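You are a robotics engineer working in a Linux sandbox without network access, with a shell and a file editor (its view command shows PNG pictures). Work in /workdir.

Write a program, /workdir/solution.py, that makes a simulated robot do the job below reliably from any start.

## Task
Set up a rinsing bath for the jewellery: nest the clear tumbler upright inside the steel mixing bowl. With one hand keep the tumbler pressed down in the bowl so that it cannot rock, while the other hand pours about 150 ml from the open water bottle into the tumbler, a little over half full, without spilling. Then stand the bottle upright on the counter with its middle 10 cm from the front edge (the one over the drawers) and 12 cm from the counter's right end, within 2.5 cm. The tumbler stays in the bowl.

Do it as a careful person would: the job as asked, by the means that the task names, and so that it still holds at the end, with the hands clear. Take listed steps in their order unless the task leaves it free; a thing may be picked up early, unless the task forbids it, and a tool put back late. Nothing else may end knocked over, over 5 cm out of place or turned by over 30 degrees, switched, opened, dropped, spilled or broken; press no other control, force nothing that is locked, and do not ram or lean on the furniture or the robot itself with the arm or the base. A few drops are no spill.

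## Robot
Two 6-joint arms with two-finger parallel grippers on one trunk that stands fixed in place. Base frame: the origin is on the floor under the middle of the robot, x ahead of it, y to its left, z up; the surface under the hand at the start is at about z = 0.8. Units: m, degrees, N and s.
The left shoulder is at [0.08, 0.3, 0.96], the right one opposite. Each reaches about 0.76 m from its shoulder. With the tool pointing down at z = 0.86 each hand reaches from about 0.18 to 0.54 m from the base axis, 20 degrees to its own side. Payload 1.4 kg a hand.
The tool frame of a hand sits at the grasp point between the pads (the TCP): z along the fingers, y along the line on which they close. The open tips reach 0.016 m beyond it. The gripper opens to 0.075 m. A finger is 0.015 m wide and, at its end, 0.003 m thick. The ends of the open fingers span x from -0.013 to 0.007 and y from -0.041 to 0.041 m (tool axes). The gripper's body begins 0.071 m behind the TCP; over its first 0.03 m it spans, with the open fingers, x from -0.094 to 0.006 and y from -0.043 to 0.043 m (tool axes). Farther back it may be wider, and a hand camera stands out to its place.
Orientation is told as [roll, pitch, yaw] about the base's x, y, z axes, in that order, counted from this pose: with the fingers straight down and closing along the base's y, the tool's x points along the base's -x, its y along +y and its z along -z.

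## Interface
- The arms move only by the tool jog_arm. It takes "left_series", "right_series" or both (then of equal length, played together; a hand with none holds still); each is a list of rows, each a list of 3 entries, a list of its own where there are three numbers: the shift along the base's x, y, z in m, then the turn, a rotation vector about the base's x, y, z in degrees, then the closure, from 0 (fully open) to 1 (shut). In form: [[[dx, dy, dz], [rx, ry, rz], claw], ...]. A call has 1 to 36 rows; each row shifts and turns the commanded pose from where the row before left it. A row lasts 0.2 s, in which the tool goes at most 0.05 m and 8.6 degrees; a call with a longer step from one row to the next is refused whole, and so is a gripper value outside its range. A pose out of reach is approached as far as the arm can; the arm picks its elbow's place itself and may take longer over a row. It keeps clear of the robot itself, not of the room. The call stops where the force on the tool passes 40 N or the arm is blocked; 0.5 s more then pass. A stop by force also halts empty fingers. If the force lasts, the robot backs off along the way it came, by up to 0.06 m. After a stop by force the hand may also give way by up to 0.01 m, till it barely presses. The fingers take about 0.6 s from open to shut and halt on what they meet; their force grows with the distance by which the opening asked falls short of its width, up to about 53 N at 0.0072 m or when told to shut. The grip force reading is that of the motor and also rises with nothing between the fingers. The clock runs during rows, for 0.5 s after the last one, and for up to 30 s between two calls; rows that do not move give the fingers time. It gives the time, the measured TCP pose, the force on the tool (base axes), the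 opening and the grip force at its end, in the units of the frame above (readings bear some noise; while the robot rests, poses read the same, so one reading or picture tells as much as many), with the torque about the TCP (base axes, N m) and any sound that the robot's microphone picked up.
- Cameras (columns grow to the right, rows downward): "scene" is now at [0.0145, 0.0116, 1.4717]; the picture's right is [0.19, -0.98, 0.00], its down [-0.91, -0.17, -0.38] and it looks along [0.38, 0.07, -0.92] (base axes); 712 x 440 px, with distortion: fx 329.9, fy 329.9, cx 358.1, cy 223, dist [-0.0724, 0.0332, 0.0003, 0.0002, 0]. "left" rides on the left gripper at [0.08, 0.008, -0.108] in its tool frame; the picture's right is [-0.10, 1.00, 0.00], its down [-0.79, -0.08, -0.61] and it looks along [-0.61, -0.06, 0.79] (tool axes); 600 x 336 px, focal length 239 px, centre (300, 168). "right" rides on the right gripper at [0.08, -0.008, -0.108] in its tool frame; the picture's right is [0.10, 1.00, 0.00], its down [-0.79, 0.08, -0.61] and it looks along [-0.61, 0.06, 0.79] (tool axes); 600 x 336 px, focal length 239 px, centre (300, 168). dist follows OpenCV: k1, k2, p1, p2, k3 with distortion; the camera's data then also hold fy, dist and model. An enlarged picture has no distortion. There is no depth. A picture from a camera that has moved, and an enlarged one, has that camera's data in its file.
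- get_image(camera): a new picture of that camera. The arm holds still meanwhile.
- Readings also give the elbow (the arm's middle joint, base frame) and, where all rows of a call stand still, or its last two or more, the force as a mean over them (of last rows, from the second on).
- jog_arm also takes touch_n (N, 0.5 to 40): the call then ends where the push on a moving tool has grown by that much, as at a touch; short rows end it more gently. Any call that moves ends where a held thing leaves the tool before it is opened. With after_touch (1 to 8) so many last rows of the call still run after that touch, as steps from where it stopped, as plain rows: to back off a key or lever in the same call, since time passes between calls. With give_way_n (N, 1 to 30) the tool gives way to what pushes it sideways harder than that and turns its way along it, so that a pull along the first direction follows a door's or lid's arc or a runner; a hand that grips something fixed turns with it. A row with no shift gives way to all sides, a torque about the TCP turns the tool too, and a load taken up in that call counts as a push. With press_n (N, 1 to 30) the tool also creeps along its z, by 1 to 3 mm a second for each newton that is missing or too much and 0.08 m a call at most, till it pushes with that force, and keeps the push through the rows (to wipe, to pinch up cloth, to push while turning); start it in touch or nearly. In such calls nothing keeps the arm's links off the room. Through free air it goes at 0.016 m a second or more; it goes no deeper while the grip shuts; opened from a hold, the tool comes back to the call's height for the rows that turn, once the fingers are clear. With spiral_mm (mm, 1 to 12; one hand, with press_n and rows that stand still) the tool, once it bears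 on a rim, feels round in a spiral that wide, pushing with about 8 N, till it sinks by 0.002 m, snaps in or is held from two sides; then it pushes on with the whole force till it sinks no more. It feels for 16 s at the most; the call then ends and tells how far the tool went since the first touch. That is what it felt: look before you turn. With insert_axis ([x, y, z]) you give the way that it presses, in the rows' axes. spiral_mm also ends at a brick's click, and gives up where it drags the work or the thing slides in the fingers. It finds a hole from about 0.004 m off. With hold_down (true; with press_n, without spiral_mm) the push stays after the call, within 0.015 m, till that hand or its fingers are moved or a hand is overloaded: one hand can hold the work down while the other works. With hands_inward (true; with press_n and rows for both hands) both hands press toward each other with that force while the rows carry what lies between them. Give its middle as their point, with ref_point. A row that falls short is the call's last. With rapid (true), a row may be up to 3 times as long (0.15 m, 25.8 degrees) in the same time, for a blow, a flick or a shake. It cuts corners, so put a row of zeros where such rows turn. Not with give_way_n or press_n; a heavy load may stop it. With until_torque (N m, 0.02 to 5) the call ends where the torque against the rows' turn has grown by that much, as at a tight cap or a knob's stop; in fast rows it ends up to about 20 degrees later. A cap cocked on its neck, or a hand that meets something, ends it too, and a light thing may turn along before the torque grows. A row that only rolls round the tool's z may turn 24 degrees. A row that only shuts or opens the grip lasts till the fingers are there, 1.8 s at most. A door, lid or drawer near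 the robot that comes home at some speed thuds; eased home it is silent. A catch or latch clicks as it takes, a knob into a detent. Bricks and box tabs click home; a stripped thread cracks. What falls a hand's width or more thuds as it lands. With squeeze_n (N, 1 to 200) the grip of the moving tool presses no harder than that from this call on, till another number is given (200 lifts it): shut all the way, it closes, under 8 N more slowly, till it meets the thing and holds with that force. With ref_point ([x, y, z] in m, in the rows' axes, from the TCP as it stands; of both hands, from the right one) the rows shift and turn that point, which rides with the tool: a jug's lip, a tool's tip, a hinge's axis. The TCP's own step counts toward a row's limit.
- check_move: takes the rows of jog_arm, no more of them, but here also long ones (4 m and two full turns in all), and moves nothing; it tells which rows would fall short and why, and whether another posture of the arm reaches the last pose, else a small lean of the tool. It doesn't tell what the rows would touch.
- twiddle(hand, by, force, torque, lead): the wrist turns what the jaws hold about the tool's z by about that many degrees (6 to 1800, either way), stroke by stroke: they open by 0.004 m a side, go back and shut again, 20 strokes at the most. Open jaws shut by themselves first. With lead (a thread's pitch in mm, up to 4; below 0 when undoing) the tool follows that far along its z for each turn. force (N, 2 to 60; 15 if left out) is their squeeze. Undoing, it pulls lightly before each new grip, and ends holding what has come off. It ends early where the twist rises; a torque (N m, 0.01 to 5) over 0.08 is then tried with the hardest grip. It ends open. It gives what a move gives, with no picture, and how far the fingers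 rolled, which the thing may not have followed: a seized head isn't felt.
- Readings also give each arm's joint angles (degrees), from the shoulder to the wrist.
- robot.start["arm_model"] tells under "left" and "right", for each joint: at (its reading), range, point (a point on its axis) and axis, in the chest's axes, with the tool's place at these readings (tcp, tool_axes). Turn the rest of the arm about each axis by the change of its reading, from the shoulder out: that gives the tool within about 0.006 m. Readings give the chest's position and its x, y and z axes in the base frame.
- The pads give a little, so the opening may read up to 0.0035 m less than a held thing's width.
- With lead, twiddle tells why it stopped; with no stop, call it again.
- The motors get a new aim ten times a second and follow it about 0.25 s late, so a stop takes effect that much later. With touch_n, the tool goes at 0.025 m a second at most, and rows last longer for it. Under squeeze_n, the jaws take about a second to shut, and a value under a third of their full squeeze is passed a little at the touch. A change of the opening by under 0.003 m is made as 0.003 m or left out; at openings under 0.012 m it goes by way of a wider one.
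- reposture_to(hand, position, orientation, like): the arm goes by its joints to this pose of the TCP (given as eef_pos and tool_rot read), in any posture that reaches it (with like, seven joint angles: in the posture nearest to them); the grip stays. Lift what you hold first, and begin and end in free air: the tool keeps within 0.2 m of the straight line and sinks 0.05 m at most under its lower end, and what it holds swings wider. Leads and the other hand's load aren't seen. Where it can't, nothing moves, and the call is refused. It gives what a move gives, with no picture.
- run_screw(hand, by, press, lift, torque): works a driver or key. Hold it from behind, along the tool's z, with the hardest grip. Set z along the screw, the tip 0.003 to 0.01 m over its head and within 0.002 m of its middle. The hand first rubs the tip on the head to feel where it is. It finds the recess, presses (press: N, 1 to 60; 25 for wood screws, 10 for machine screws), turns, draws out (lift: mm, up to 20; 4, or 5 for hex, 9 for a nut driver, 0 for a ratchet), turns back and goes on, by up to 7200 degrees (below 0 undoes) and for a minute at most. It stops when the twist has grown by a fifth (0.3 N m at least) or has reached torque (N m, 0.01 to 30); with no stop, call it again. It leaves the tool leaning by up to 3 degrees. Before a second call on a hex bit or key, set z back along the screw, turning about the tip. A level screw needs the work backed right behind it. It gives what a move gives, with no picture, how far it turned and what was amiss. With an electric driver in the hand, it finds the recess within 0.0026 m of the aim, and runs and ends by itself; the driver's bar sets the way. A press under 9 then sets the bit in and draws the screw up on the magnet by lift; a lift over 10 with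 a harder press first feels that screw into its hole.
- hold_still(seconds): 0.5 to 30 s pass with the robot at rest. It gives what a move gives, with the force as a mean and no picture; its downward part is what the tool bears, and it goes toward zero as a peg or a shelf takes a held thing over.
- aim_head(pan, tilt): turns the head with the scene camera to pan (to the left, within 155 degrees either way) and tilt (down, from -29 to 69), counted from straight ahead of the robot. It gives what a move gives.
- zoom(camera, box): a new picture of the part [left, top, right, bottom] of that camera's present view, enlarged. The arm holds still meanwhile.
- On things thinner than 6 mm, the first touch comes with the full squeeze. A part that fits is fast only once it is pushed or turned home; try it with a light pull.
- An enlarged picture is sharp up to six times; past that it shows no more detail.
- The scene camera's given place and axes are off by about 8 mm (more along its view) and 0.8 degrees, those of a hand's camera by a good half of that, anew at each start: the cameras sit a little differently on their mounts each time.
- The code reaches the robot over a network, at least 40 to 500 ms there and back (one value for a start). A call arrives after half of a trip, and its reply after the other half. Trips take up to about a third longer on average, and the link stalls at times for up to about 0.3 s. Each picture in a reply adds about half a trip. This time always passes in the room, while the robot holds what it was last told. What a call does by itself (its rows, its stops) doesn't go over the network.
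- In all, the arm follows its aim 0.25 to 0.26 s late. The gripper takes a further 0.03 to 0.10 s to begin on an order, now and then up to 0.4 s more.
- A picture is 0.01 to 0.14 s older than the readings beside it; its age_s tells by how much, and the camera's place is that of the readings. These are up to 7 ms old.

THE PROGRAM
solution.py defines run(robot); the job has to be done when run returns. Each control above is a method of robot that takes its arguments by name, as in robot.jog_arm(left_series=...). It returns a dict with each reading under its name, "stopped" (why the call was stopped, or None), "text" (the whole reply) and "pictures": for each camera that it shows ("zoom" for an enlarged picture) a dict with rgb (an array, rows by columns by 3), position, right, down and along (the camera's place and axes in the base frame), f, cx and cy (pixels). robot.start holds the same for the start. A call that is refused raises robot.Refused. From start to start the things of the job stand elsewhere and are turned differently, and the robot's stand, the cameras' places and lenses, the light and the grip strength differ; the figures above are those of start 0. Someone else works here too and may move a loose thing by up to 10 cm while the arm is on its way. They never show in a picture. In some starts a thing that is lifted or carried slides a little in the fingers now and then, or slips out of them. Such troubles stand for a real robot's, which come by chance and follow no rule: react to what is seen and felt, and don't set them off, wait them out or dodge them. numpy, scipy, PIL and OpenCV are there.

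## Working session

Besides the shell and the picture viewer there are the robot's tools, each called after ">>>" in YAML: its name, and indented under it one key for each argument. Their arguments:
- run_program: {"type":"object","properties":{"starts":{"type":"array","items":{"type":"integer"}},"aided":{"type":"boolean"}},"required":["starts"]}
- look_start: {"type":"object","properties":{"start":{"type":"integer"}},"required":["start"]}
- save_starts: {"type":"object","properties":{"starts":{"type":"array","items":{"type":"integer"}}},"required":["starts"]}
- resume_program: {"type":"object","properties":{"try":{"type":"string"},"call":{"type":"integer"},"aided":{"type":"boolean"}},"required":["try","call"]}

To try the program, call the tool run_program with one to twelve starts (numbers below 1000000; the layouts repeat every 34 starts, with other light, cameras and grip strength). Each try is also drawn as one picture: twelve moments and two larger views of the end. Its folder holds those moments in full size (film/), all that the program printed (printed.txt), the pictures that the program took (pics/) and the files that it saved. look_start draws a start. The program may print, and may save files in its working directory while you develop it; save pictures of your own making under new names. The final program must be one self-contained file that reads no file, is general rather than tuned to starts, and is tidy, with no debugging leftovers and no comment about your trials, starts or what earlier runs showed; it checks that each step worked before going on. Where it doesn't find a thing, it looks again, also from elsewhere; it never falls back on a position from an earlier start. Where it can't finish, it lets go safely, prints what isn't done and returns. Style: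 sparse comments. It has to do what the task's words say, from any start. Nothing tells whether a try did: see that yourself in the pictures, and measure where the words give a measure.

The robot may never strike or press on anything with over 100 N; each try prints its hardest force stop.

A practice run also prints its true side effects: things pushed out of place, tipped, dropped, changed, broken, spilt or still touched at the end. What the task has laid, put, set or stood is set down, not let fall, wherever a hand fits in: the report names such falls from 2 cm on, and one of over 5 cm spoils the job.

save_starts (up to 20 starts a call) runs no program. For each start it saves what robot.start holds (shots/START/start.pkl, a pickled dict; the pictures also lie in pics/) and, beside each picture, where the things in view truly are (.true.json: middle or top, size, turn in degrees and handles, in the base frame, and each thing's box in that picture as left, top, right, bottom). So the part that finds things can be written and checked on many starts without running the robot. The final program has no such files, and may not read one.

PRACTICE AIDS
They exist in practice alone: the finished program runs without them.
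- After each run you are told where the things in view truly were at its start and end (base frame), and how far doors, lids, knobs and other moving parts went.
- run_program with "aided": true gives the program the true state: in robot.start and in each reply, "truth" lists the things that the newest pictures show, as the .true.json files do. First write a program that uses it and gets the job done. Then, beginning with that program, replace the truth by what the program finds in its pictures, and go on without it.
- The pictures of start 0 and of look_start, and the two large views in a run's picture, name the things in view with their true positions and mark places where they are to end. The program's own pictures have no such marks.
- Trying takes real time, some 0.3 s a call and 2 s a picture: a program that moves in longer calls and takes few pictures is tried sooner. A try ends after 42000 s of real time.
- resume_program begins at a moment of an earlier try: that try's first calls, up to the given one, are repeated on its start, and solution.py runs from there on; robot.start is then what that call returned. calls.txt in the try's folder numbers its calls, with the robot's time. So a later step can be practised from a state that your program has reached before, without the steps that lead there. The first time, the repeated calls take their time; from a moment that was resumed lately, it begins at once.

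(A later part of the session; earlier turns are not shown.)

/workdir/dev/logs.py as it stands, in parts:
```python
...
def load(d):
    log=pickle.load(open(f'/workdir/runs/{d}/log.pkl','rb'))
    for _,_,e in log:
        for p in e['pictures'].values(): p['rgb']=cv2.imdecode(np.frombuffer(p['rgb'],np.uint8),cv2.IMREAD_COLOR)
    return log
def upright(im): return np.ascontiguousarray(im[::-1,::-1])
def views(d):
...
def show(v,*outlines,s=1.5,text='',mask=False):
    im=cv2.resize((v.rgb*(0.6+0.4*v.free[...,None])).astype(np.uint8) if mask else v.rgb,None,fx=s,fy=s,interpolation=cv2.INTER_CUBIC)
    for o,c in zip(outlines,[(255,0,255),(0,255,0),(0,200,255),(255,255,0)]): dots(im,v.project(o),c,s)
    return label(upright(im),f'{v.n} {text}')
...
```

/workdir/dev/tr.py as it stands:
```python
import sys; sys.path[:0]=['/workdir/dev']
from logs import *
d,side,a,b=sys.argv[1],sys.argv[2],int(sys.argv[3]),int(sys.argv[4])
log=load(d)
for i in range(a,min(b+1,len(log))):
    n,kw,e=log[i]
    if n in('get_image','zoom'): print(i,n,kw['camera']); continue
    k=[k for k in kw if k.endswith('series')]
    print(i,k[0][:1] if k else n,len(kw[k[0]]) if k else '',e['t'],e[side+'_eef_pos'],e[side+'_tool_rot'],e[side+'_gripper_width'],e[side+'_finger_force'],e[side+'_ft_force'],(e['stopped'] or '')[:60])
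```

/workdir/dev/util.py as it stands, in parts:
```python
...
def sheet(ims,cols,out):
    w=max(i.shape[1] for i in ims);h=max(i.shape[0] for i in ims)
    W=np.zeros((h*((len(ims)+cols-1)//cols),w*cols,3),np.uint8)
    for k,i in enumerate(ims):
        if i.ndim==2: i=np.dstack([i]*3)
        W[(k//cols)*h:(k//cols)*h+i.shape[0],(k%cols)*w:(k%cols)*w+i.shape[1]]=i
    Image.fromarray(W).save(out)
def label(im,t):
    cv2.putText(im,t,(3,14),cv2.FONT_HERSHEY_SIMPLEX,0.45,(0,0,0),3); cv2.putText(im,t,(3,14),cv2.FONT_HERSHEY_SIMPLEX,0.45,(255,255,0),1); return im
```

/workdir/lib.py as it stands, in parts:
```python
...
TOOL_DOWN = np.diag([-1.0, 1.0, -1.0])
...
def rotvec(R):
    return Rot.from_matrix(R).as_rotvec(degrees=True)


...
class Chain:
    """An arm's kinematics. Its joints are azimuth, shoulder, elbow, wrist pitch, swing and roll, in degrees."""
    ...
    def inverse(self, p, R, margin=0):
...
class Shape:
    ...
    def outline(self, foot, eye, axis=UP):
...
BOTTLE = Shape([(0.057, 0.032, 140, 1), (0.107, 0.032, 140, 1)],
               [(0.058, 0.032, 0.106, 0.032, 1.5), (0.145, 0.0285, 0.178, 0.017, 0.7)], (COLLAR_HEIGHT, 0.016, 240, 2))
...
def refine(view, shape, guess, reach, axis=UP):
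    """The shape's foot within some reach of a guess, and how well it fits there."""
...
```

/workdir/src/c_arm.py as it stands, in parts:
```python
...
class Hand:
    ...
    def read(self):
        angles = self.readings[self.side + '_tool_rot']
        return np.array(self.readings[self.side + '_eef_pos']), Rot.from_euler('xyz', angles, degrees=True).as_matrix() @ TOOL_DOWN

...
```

View /workdir/view/a.png

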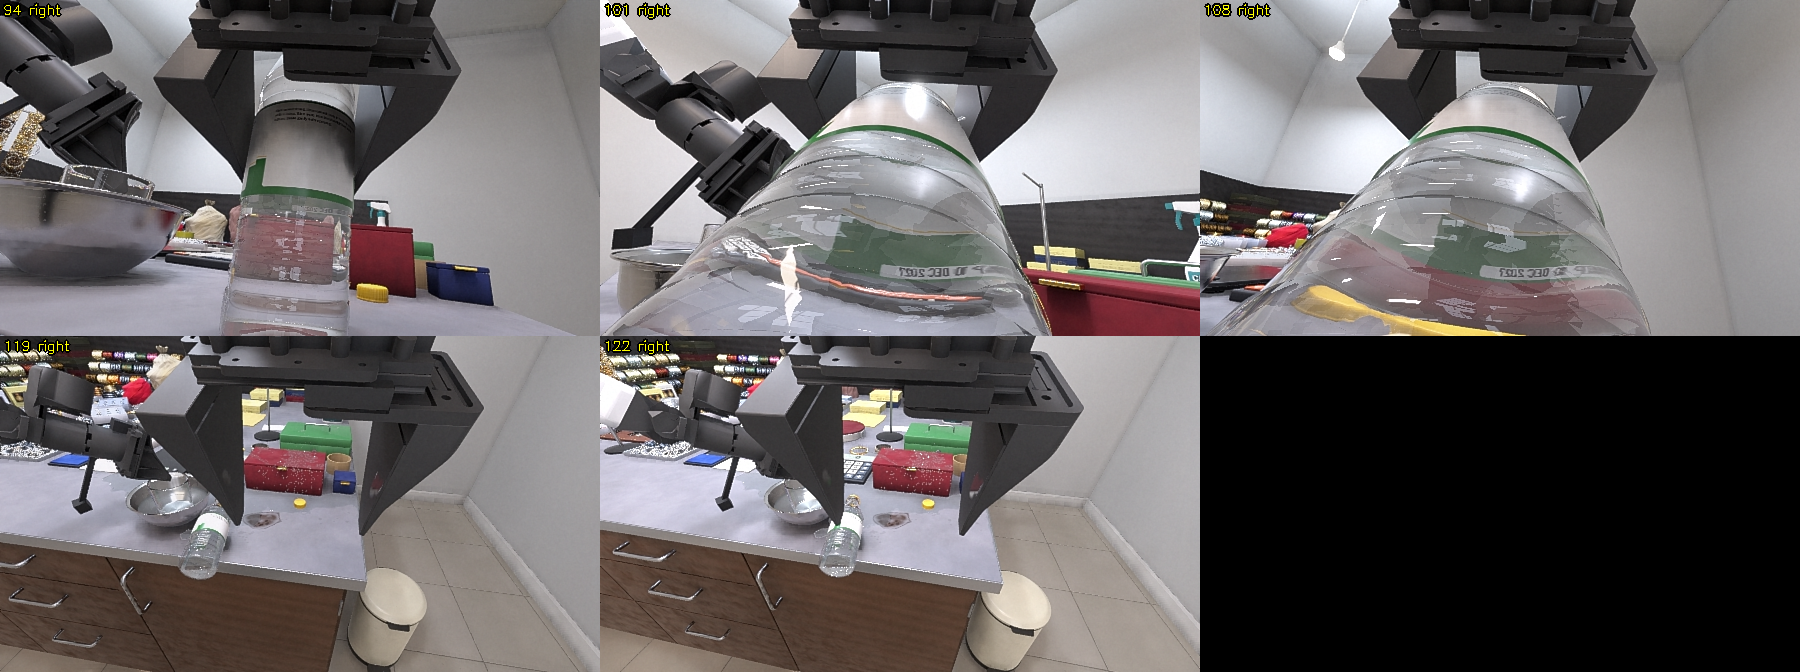

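```bash
cd /workdir; python dev/tr.py 015_start1024 right 74 82; echo; python dev/tr.py 015_start1029 right 59 77;  python dev/tr.py 015_start1029 right 185 192; echo; python dev/tr.py 015_start1033 right 56 64; echo;  python dev/tr.py 015_start1031 left 20 28; sed -n '/^23 /,/^50 /p' runs/015_start1031/notes.txt | grep -v "swept\| go "; echo; python dev/tr.py 015_start1020 right 46 56; python dev/logs.py 015_start1020 2 47 50
```

```text
74 r 3 141.5 [0.4832, -0.2299, 0.8907] [-12.4, -72.4, 36.0] 0.0609 29.1 [-0.1, 0.9, 0.2] 
75 get_image right
76 r 13 145.5 [0.4796, -0.2296, 0.904] [-9.4, -70.9, 33.2] 0.0598 29.7 [-0.2, 0.8, -8.3] 
77 r 4 147.8 [0.4954, -0.2254, 0.9562] [-25.7, -77.3, 49.9] 0.0479 28.1 [0.9, 1.0, -0.1] stopped in row 4 (right hand): the held thing left the tool;
78 r 3 149.2 [0.4954, -0.2256, 0.9563] [-25.7, -77.3, 49.9] 0.0749 0.1 [0.4, 0.6, 0.0] 
79 r 12 152.2 [0.4327, -0.255, 0.9775] [-26.6, -77.6, 50.5] 0.0749 0.2 [3.1, 0.8, -0.3] 
80 r 10 154.8 [0.4326, -0.255, 1.0716] [-27.2, -77.5, 51.1] 0.0749 0.2 [0.0, 0.6, -2.2] 
81 r 34 162.3 [0.2684, -0.2638, 1.0697] [-1.7, -18.3, 13.1] 0.0749 0.0 [-1.8, -1.0, -3.1] 
82 get_image right

59 r 3 138.3 [0.513, -0.2566, 0.8957] [-1.7, -74.2, 4.9] 0.0612 29.8 [-2.3, 0.3, 1.2] 
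60 get_image right
61 r 13 142.4 [0.5209, -0.2557, 0.9393] [-0.5, -78.7, 3.4] 0.0583 26.5 [0.9, 1.0, -0.7] 
62 r 11 145.5 [0.5568, -0.2567, 0.933] [6.0, -71.9, 37.0] 0.0583 27.0 [-4.9, 0.4, 0.0] 
63 r 4 147.7 [0.5635, -0.2576, 0.9458] [-0.6, -73.4, 44.2] 0.0576 30.2 [1.5, 1.5, -7.7] 
64 r 3 149.1 [0.5631, -0.2564, 0.9497] [-1.2, -74.0, 44.8] 0.0576 30.2 [5.8, -0.3, -6.5] 
65 get_image right
66 get_image right
67 r 11 155.3 [0.5311, -0.2815, 0.9549] [-0.3, -77.5, 1.0] 0.0576 30.1 [4.1, -0.9, -6.3] 
68 r 3 156.8 [0.5328, -0.2803, 0.9615] [-1.8, -78.8, 2.1] 0.0576 30.3 [1.3, -1.6, -7.0] 
69 r 3 158.3 [0.5342, -0.2813, 0.9636] [-1.1, -79.4, 1.7] 0.0576 29.9 [-2.8, 0.3, -5.5] 
70 r 3 159.8 [0.5355, -0.2819, 0.9659] [-1.5, -79.8, 1.7] 0.0576 30.3 [-0.8, 0.9, -5.4] 
71 get_image right
72 r 4 162.6 [0.535, -0.2823, 0.9515] [-1.4, -78.9, 1.6] 0.0576 30.5 [2.0, 0.9, -3.6] 
73 r 3 164.0 [0.534, -0.2825, 0.9542] [-1.8, -79.3, 2.1] 0.0576 30.6 [5.4, 0.1, -7.4] 
74 r 3 165.5 [0.5336, -0.2819, 0.9534] [-1.7, -79.3, 2.0] 0.0576 29.9 [0.0, -0.3, -4.0] 
75 r 3 167.0 [0.5343, -0.2812, 0.9533] [-1.0, -79.4, 1.9] 0.0576 29.7 [-3.0, 0.1, -3.9] 
76 r 15 170.8 [0.5347, -0.2808, 0.9393] [-0.2, -79.5, 0.4] 0.0576 30.0 [-1.2, 0.6, 1.7] 
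77 r 3 172.5 [0.5348, -0.2806, 0.9397] [-0.1, -79.6, 0.4] 0.0746 0.0 [0.9, 0.6, 2.6] 
185 r 3 447.7 [0.5388, -0.2787, 0.8959] [-2.9, -74.3, 3.6] 0.0596 30.5 [-3.6, -0.6, 1.2] 
186 get_image right
187 r 13 451.8 [0.5363, -0.2782, 0.9103] [-2.8, -73.2, 3.5] 0.0596 30.8 [1.3, -0.4, -6.7] 
188 r 11 455.3 [0.568, -0.2536, 0.983] [-28.6, -77.9, 70.1] 0.0359 26.2 [-0.7, 0.4, 1.1] stopped in row 8 (right hand): the held thing left the tool;
189 r 3 457.0 [0.568, -0.2536, 0.983] [-28.6, -78.0, 70.1] 0.0748 0.0 [-0.6, -0.6, -0.4] 
190 r 12 460.3 [0.516, -0.3027, 1.0024] [-28.5, -77.8, 69.7] 0.0748 0.0 [4.3, -0.2, -1.2] 
191 r 8 462.7 [0.5149, -0.3031, 1.0719] [-26.1, -77.9, 67.3] 0.0748 0.0 [0.3, 1.1, -3.0] 
192 r 32 470.0 [0.2722, -0.2927, 1.0719] [-1.9, -20.7, 3.3] 0.0748 0.0 [0.7, -0.6, -3.2] 

56 r 3 124.6 [0.4526, -0.2638, 0.8909] [6.2, -72.9, 24.4] 0.0599 25.9 [-3.9, -0.8, 3.0] 
57 get_image right
58 r 13 128.3 [0.4574, -0.2633, 0.9227] [2.0, -74.5, 28.7] 0.06 26.1 [-1.3, -0.1, -4.6] 
59 r 4 130.3 [0.4589, -0.2614, 0.9216] [-0.9, -76.0, 32.2] 0.0598 26.8 [-1.1, -0.3, 2.1] 
60 r 17 134.5 [0.5465, -0.1999, 0.908] [11.4, -71.3, 34.7] 0.0587 26.8 [-5.4, 0.9, -1.0] 
61 r 9 137.1 [0.5469, -0.1989, 0.9318] [8.4, -71.1, 38.1] 0.0581 27.5 [0.0, 0.5, -8.9] 
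62 r 3 138.4 [0.5509, -0.1988, 0.9475] [5.1, -72.9, 41.1] 0.0581 27.1 [0.5, -0.7, -8.1] 
63 get_image right
64 get_image right

20 l 7 39.5 [0.6746, 0.2642, 0.8837] [-4.7, -59.9, -13.0] 0.0399 0.1 [-0.2, 0.2, 1.6] 
21 l 3 41.9 [0.6751, 0.2643, 0.8827] [-4.5, -60.0, -13.1] 0.0093 27.1 [-2.9, 0.7, 2.4] 
22 l 9 44.4 [0.6727, 0.2644, 0.8968] [-5.1, -59.2, -12.4] 0.0093 27.2 [-1.4, 0.9, -5.3] 
23 l 7 46.5 [0.6844, 0.2628, 0.9943] [-3.0, -65.0, -14.8] 0.0 29.9 [-0.5, 0.0, 0.4] stopped in row 5 (left hand): the held thing left the tool; 
24 l 4 47.9 [0.6844, 0.2628, 0.9943] [-3.0, -65.0, -14.8] 0.0 29.5 [0.0, -0.8, -0.1] 
25 l 3 49.3 [0.6844, 0.2628, 0.9944] [-3.0, -65.0, -14.8] 0.03 0.1 [-0.6, -0.6, -1.0] 
26 l 3 50.7 [0.6844, 0.2629, 0.9944] [-3.0, -65.0, -14.8] 0.0747 0.1 [-1.1, 0.2, 0.2] 
27 r 8 52.9 [0.6844, 0.2629, 0.9945] [-3.0, -65.1, -14.8] 0.0747 0.0 [-0.6, -0.3, -0.9] 
28 get_image right
23 RETRY the left hand was stopped: stopped in row 5 (left hand): the held thing left the tool; the commanded pose is now the measured one 
28 again 0.74 bowl@[565,29,795]
30 again 0.62 tumbler@[670,252,798]
34 confirm 0.41 -7.25 7.00 3.00 tumbler@[663,259,801]
34 RETRY the tumbler is not where it was seen 
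38 again 0.75 bowl@[568,29,793]
40 again 0.23 tumbler@[667,237,797]
40 wider 0.77 tumbler@[619,187,796]
42 again 0.75 tumbler@[617,187,799]
46 confirm 0.60 3.25 2.25 1.00 tumbler@[621,189,800]
49 pinched 7.50 tumbler@[621,189,800]
51 heft 2.53 7.50
54 again 0.68 bowl@[567,26,794]
56 confirm 0.69 0.00 -6.00 5.75 bowl@[567,20,799]
58 over  tumbler@[567,20,815]
59 seated -1.04 0.33 -0.44 tumbler@[567,20,803]
65 again 0.63 bowl@[559,22,798]
65 wider 0.63 bowl@[559,22,798]
67 again 0.73 tumbler@[567,21,803]
67 confirm 0.59 11.8 2.00 -4.75 bowl@[571,24,793]
67 nested -4.50 -2.75 10.5
72 confirm 0.70 1.75 0.75 0.75 tumbler@[568,22,804]
76 pinched 7.20 tumbler@[568,22,804]
77 pressed -1.70 -0.70 -2.91 0.10 0.71 0.01 2.20 -0.70 9.00 tumbler@[568,22,804]
79 again 0.57 bottle@[505,-201,802]
79 corner  corner@[454,-398,800]
83 confirm 0.59 3.25 -1.25 3.25 bottle@[509,-203,805]
86 confirm 0.61 0.00 2.50 2.00 bottle@[509,-200,807]
88 confirm 0.66 -6.00 -2.00 -1.75 bottle@[503,-202,805]
95 taken 57.6 1.76 bottle@[515,-199,854]
101     label 0.41 -27.7 12.5 1.00
101 RETRY the bottle has slid too far in the fingers 
102     label 0.41 -27.9 12.5 1.25
108     label 0.39 -31.2 10.3 9.50
112 over  bottle@[551,-279,820]
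113 down 3.69 -0.43 5.37 bottle@[551,-279,805]
119 again 0.08 bottle@[571,-277,803]
119 wider 0.23 bottle@[688,-355,791]
119 find 1.00 0.33 bottle@[298,-368,803]
122 find 2.00 0.33 bottle@[310,-351,800]
125 find 3.00 0.33 bottle@[310,-351,800]
128 find 4.00 0.33 bottle@[310,-351,800]
131 find 5.00 0.31 bottle@[700,-344,796]
131 RETRY the bottle is not to be seen 
133 again 0.08 bottle@[572,-276,802]
133 wider 0.22 bottle@[668,-346,801]
133 find 1.00 0.32 bottle@[320,-384,801]
136 find 2.00 0.33 bottle@[311,-350,802]
139 find 3.00 0.33 bottle@[311,-350,802]
142 find 4.00 0.33 bottle@[311,-350,802]
145 find 5.00 0.29 bottle@[699,-343,797]
145 RETRY the bottle is not to be seen 
147 again 0.09 bottle@[571,-275,803]
147 wider 0.23 bottle@[686,-355,789]
147 find 1.00 0.34 bottle@[297,-368,804]
150 find 2.00 0.34 bottle@[297,-368,804]
153 find 3.00 0.34 bottle@[297,-368,804]
156 find 4.00 0.34 bottle@[297,-368,804]
159 find 5.00 0.29 bottle@[700,-343,796]
159 RETRY the bottle is not to be seen 
161 again 0.09 bottle@[567,-279,804]
161 wider 0.22 bottle@[670,-346,800]
161 find 1.00 0.33 bottle@[319,-384,800]
164 find 2.00 0.34 bottle@[297,-368,802]
167 find 3.00 0.34 bottle@[297,-368,802]
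170 find 4.00 0.34 bottle@[297,-368,802]
173 find 5.00 0.30 bottle@[702,-345,797]
173 RETRY the bottle is not to be seen 
175 again 0.09 bottle@[566,-278,804]
175 wider 0.20 bottle@[671,-346,798]
175 find 1.00 0.35 bottle@[319,-384,800]
178 find 2.00 0.33 bottle@[297,-367,801]
181 find 3.00 0.33 bottle@[297,-367,801]
184 find 4.00 0.33 bottle@[297,-367,801]
187 find 5.00 0.31 bottle@[698,-343,798]
187 RETRY the bottle is not to be seen 
189 again 0.09 bottle@[566,-279,804]
189 wider 0.24 bottle@[688,-355,789]
189 find 1.00 0.32 bottle@[321,-384,799]
192 find 2.00 0.33 bottle@[311,-350,801]
195 find 3.00 0.33 bottle@[311,-350,801]
198 find 4.00 0.33 bottle@[311,-350,801]
201 find 5.00 0.28 bottle@[699,-344,797]

46 r 11 95.3 [0.2578, -0.2377, 1.0636] [2.0, -14.1, 15.8] 0.0751 0.0 [-0.3, 1.5, -0.6] 
47 get_image right
48 r 24 101.0 [0.3122, -0.2757, 0.9754] [3.8, -67.9, 44.3] 0.0751 0.0 [0.9, 3.0, -0.7] 
49 r 3 102.2 [0.3113, -0.2721, 0.9724] [7.2, -67.7, 41.5] 0.0751 0.0 [-0.9, -0.1, 0.9] 
50 get_image right
51 r 10 105.0 [0.2691, -0.3144, 0.9913] [8.6, -68.0, 40.0] 0.0751 0.0 [0.3, -0.4, -0.8] 
52 r 5 106.6 [0.2694, -0.3144, 1.01] [8.8, -68.0, 39.8] 0.0751 0.0 [0.7, 0.5, -2.6] 
53 l 18 110.8 [0.2695, -0.3145, 1.0102] [8.6, -68.0, 39.9] 0.0751 0.0 [0.6, 0.2, -1.4] 
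54 l 3 112.2 [0.2695, -0.3146, 1.0102] [8.6, -68.0, 40.0] 0.0751 0.1 [0.5, -0.4, -1.4] 
55 l 11 115.0 [0.2696, -0.3147, 1.0103] [8.5, -68.0, 40.1] 0.0751 0.1 [0.1, 1.2, -1.2] 
56 l 3 116.6 [0.2696, -0.3147, 1.0104] [8.5, -68.0, 40.1] 0.0751 0.2 [0.7, 0.7, -2.0] 
```

View /workdir/view/a.png

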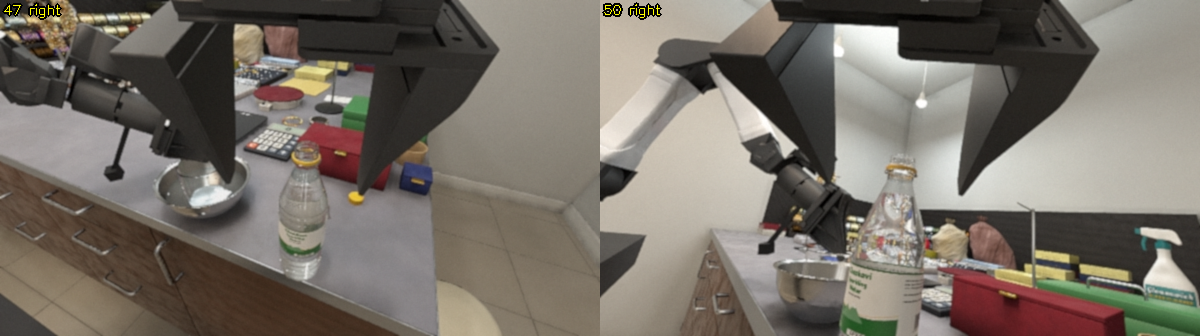

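```bash
cd /workdir; python - <<'E'
import sys; sys.path[:0]=['/workdir/dev']
from logs import *; from lib import *
log=load('015_start1020'); print(log[52][2]['right_joint angles'],log[51][2]['right_joint angles'],log[50-1][2]['right_joint angles'])
ch=Chain([0.06,-0.3,0.96]); m=log[0][2]['arm_model']['right']; print(m['range'],m['point'][:2])
ch=Chain(np.add(log[0][2]['chest position'],[m['point'][0][0],m['point'][0][1],m['point'][1][2]]))
R=Rot.from_euler('xyz',[8.8,-68.0,39.8],degrees=True).as_matrix()@TOOL_DOWN
for z in (.99,1.01,1.04,1.07): print(z,np.round(ch.inverse(np.array([.2694,-.3144,z]),R,-60),1))
E
for f in runs/01[345]*/notes.txt; do grep "confirm.*bottle" $f | awk '{printf "%s ",$3}'; echo " | $(grep -m1 'again.*bottle' $f | awk '{print $3}') $f"; done
```

```text
[-44.9, -19.1, 0.0, 128.4, 81.0, 22.1, -97.5] [-44.9, -18.5, 0.0, 132.3, 76.5, 22.1, -97.7] [-25.4, -28.4, 0.0, 144.6, 30.8, 26.6, -51.1]
[[-148.0, 173.0], [-88.0, 118.0], [0.0, 0.0], [2.0, 175.0], [-88.0, 88.0], [2.0, 178.0], [-118.0, 118.0]] [[0.06, -0.3, -0.0409], [0.08, -0.3, 0.0]]
0.99 [-44.9 -18.4 132.5  76.3 -67.9 -97.7]
1.01 [-44.9 -19.1 128.4  81.2 -67.9 -97.7]
1.04 [-44.9 -19.4 121.7  88.1 -67.9 -97.7]
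1.07 [-44.9 -18.8 114.5  94.7 -67.9 -97.7]
 |  runs/013_start24/notes.txt
 |  runs/013_start31/notes.txt
 |  runs/013_start5/notes.txt
 |  runs/013_start52/notes.txt
0.55 0.51 0.60  | 0.51 runs/014_start15/notes.txt
0.60 0.55 0.64  | 0.42 runs/014_start2/notes.txt
0.61 0.59 0.65  | 0.64 runs/014_start24/notes.txt
0.55 0.45 0.57 0.50 0.33 0.51 0.32 0.50 0.34 0.31 0.53 0.31 0.52 0.32 0.50 0.33  | 0.49 runs/014_start25/notes.txt
0.58 0.60 0.59 0.60 0.59 0.65 0.59 0.58 0.65  | 0.60 runs/014_start30/notes.txt
0.65 0.57 0.65  | 0.62 runs/014_start31/notes.txt
0.35  | 0.51 runs/015_start1020/notes.txt
0.54 0.66 0.64  | 0.55 runs/015_start1023/notes.txt
0.52 0.54 0.60 0.46 0.52 0.61 0.49 0.50 0.63  | 0.55 runs/015_start1024/notes.txt
0.53 0.62 0.65  | 0.50 runs/015_start1026/notes.txt
0.67 0.60 0.64  | 0.60 runs/015_start1027/notes.txt
0.63 0.43 0.61  | 0.62 runs/015_start1028/notes.txt
0.60 0.57 0.66 0.63 0.59 0.66 0.62 0.58 0.67 0.58 0.57 0.65  | 0.58 runs/015_start1029/notes.txt
0.66 0.58 0.63  | 0.57 runs/015_start1030/notes.txt
0.59 0.61 0.66  | 0.57 runs/015_start1031/notes.txt
0.57 0.61 0.62  | 0.63 runs/015_start1032/notes.txt
0.60 0.54 0.65 0.67 0.55 0.66 0.63 0.48 0.63  | 0.66 runs/015_start1033/notes.txt
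0.56 0.64 0.67  | 0.59 runs/015_start1036/notes.txt
```

```bash
cd /workdir; python - <<'E'
import sys; sys.path[:0]=['/workdir/dev']
from logs import *; from lib import *
V,log=views('015_start1020'); ims=[]
T=np.array([.373,-.2,.8])
for n in (47,50):
    v=V[n]; f,s=refine(v,BOTTLE,np.array([.382,-.202,.802]),.014); f2,s2=refine(v,BOTTLE,T,.03); f3,s3=refine(v,BOTTLE,T+[0,0,.015],.03)
    print(n,f,s,f2,s2,f3,s3,rotvec(v.skew),v.mount)
    ims.append(show(v,BOTTLE.outline(f,v.eye)[0],BOTTLE.outline(f3,v.eye)[0],mask=True))
sheet(ims,2,'view/a.png')
E
```

```text
47 [ 0.3815 -0.2025  0.802 ] 0.508499277689262 [ 0.3815 -0.2025  0.802 ] 0.5072492776892618 [ 0.37675 -0.204    0.80575] 0.4753663964230429 [ 1.79523514 -4.01942616 -1.68946379] [ 0.08085997 -0.01079018 -0.10229683]
50 [ 0.37825 -0.1985   0.81225] 0.3481842151905596 [ 0.37825 -0.1985   0.81225] 0.3341217151905596 [ 0.37875 -0.198    0.8125 ] 0.37966110551984356 [ 2.91075393 -4.06942606 -1.73886045] [ 0.08085997 -0.01079018 -0.10229683]
```

View /workdir/view/a.png

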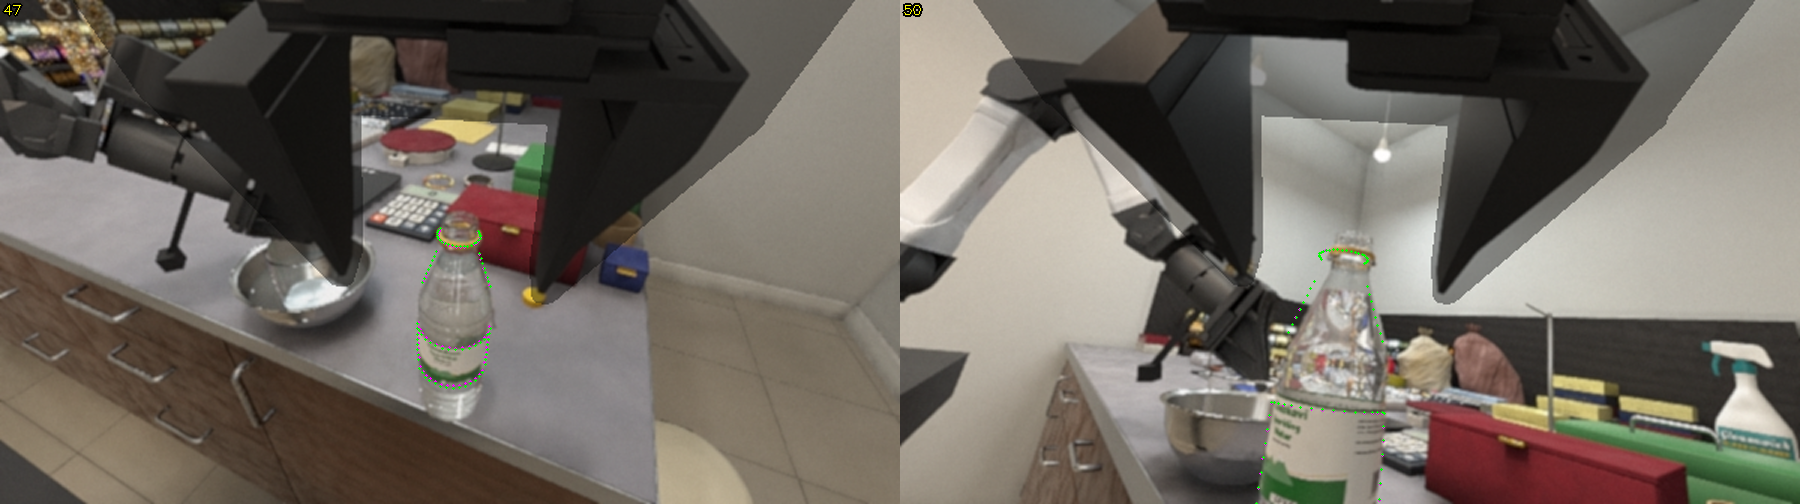

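```bash
cd /workdir; python - <<'E'
import sys; sys.path[:0]=['/workdir/dev']
from logs import *
ims=[]
for d in ('015_start1026','015_start1032','015_start1024','015_start1036'):
    log=load(d); L=[i for i,(n,kw,e) in enumerate(log) if n=='get_image' and kw['camera']=='left']
    notes=open(f'runs/{d}/notes.txt').read().split('\n'); P=[int(l.split()[0]) for l in notes if 'POURED' in l]; T=[int(l.split()[0]) for l in notes if ' top ' in l]
    pick=[min(i for i in L if i>P[0]),min(i for i in L if i>P[-2]),T[-1]]
    for i in pick: ims.append(label(upright(log[i][2]['pictures']['left']['rgb']),f'{d[4:]} {i}'))
sheet(ims,3,'/workdir/view/a.png')
E
```

```text
(no output)
```

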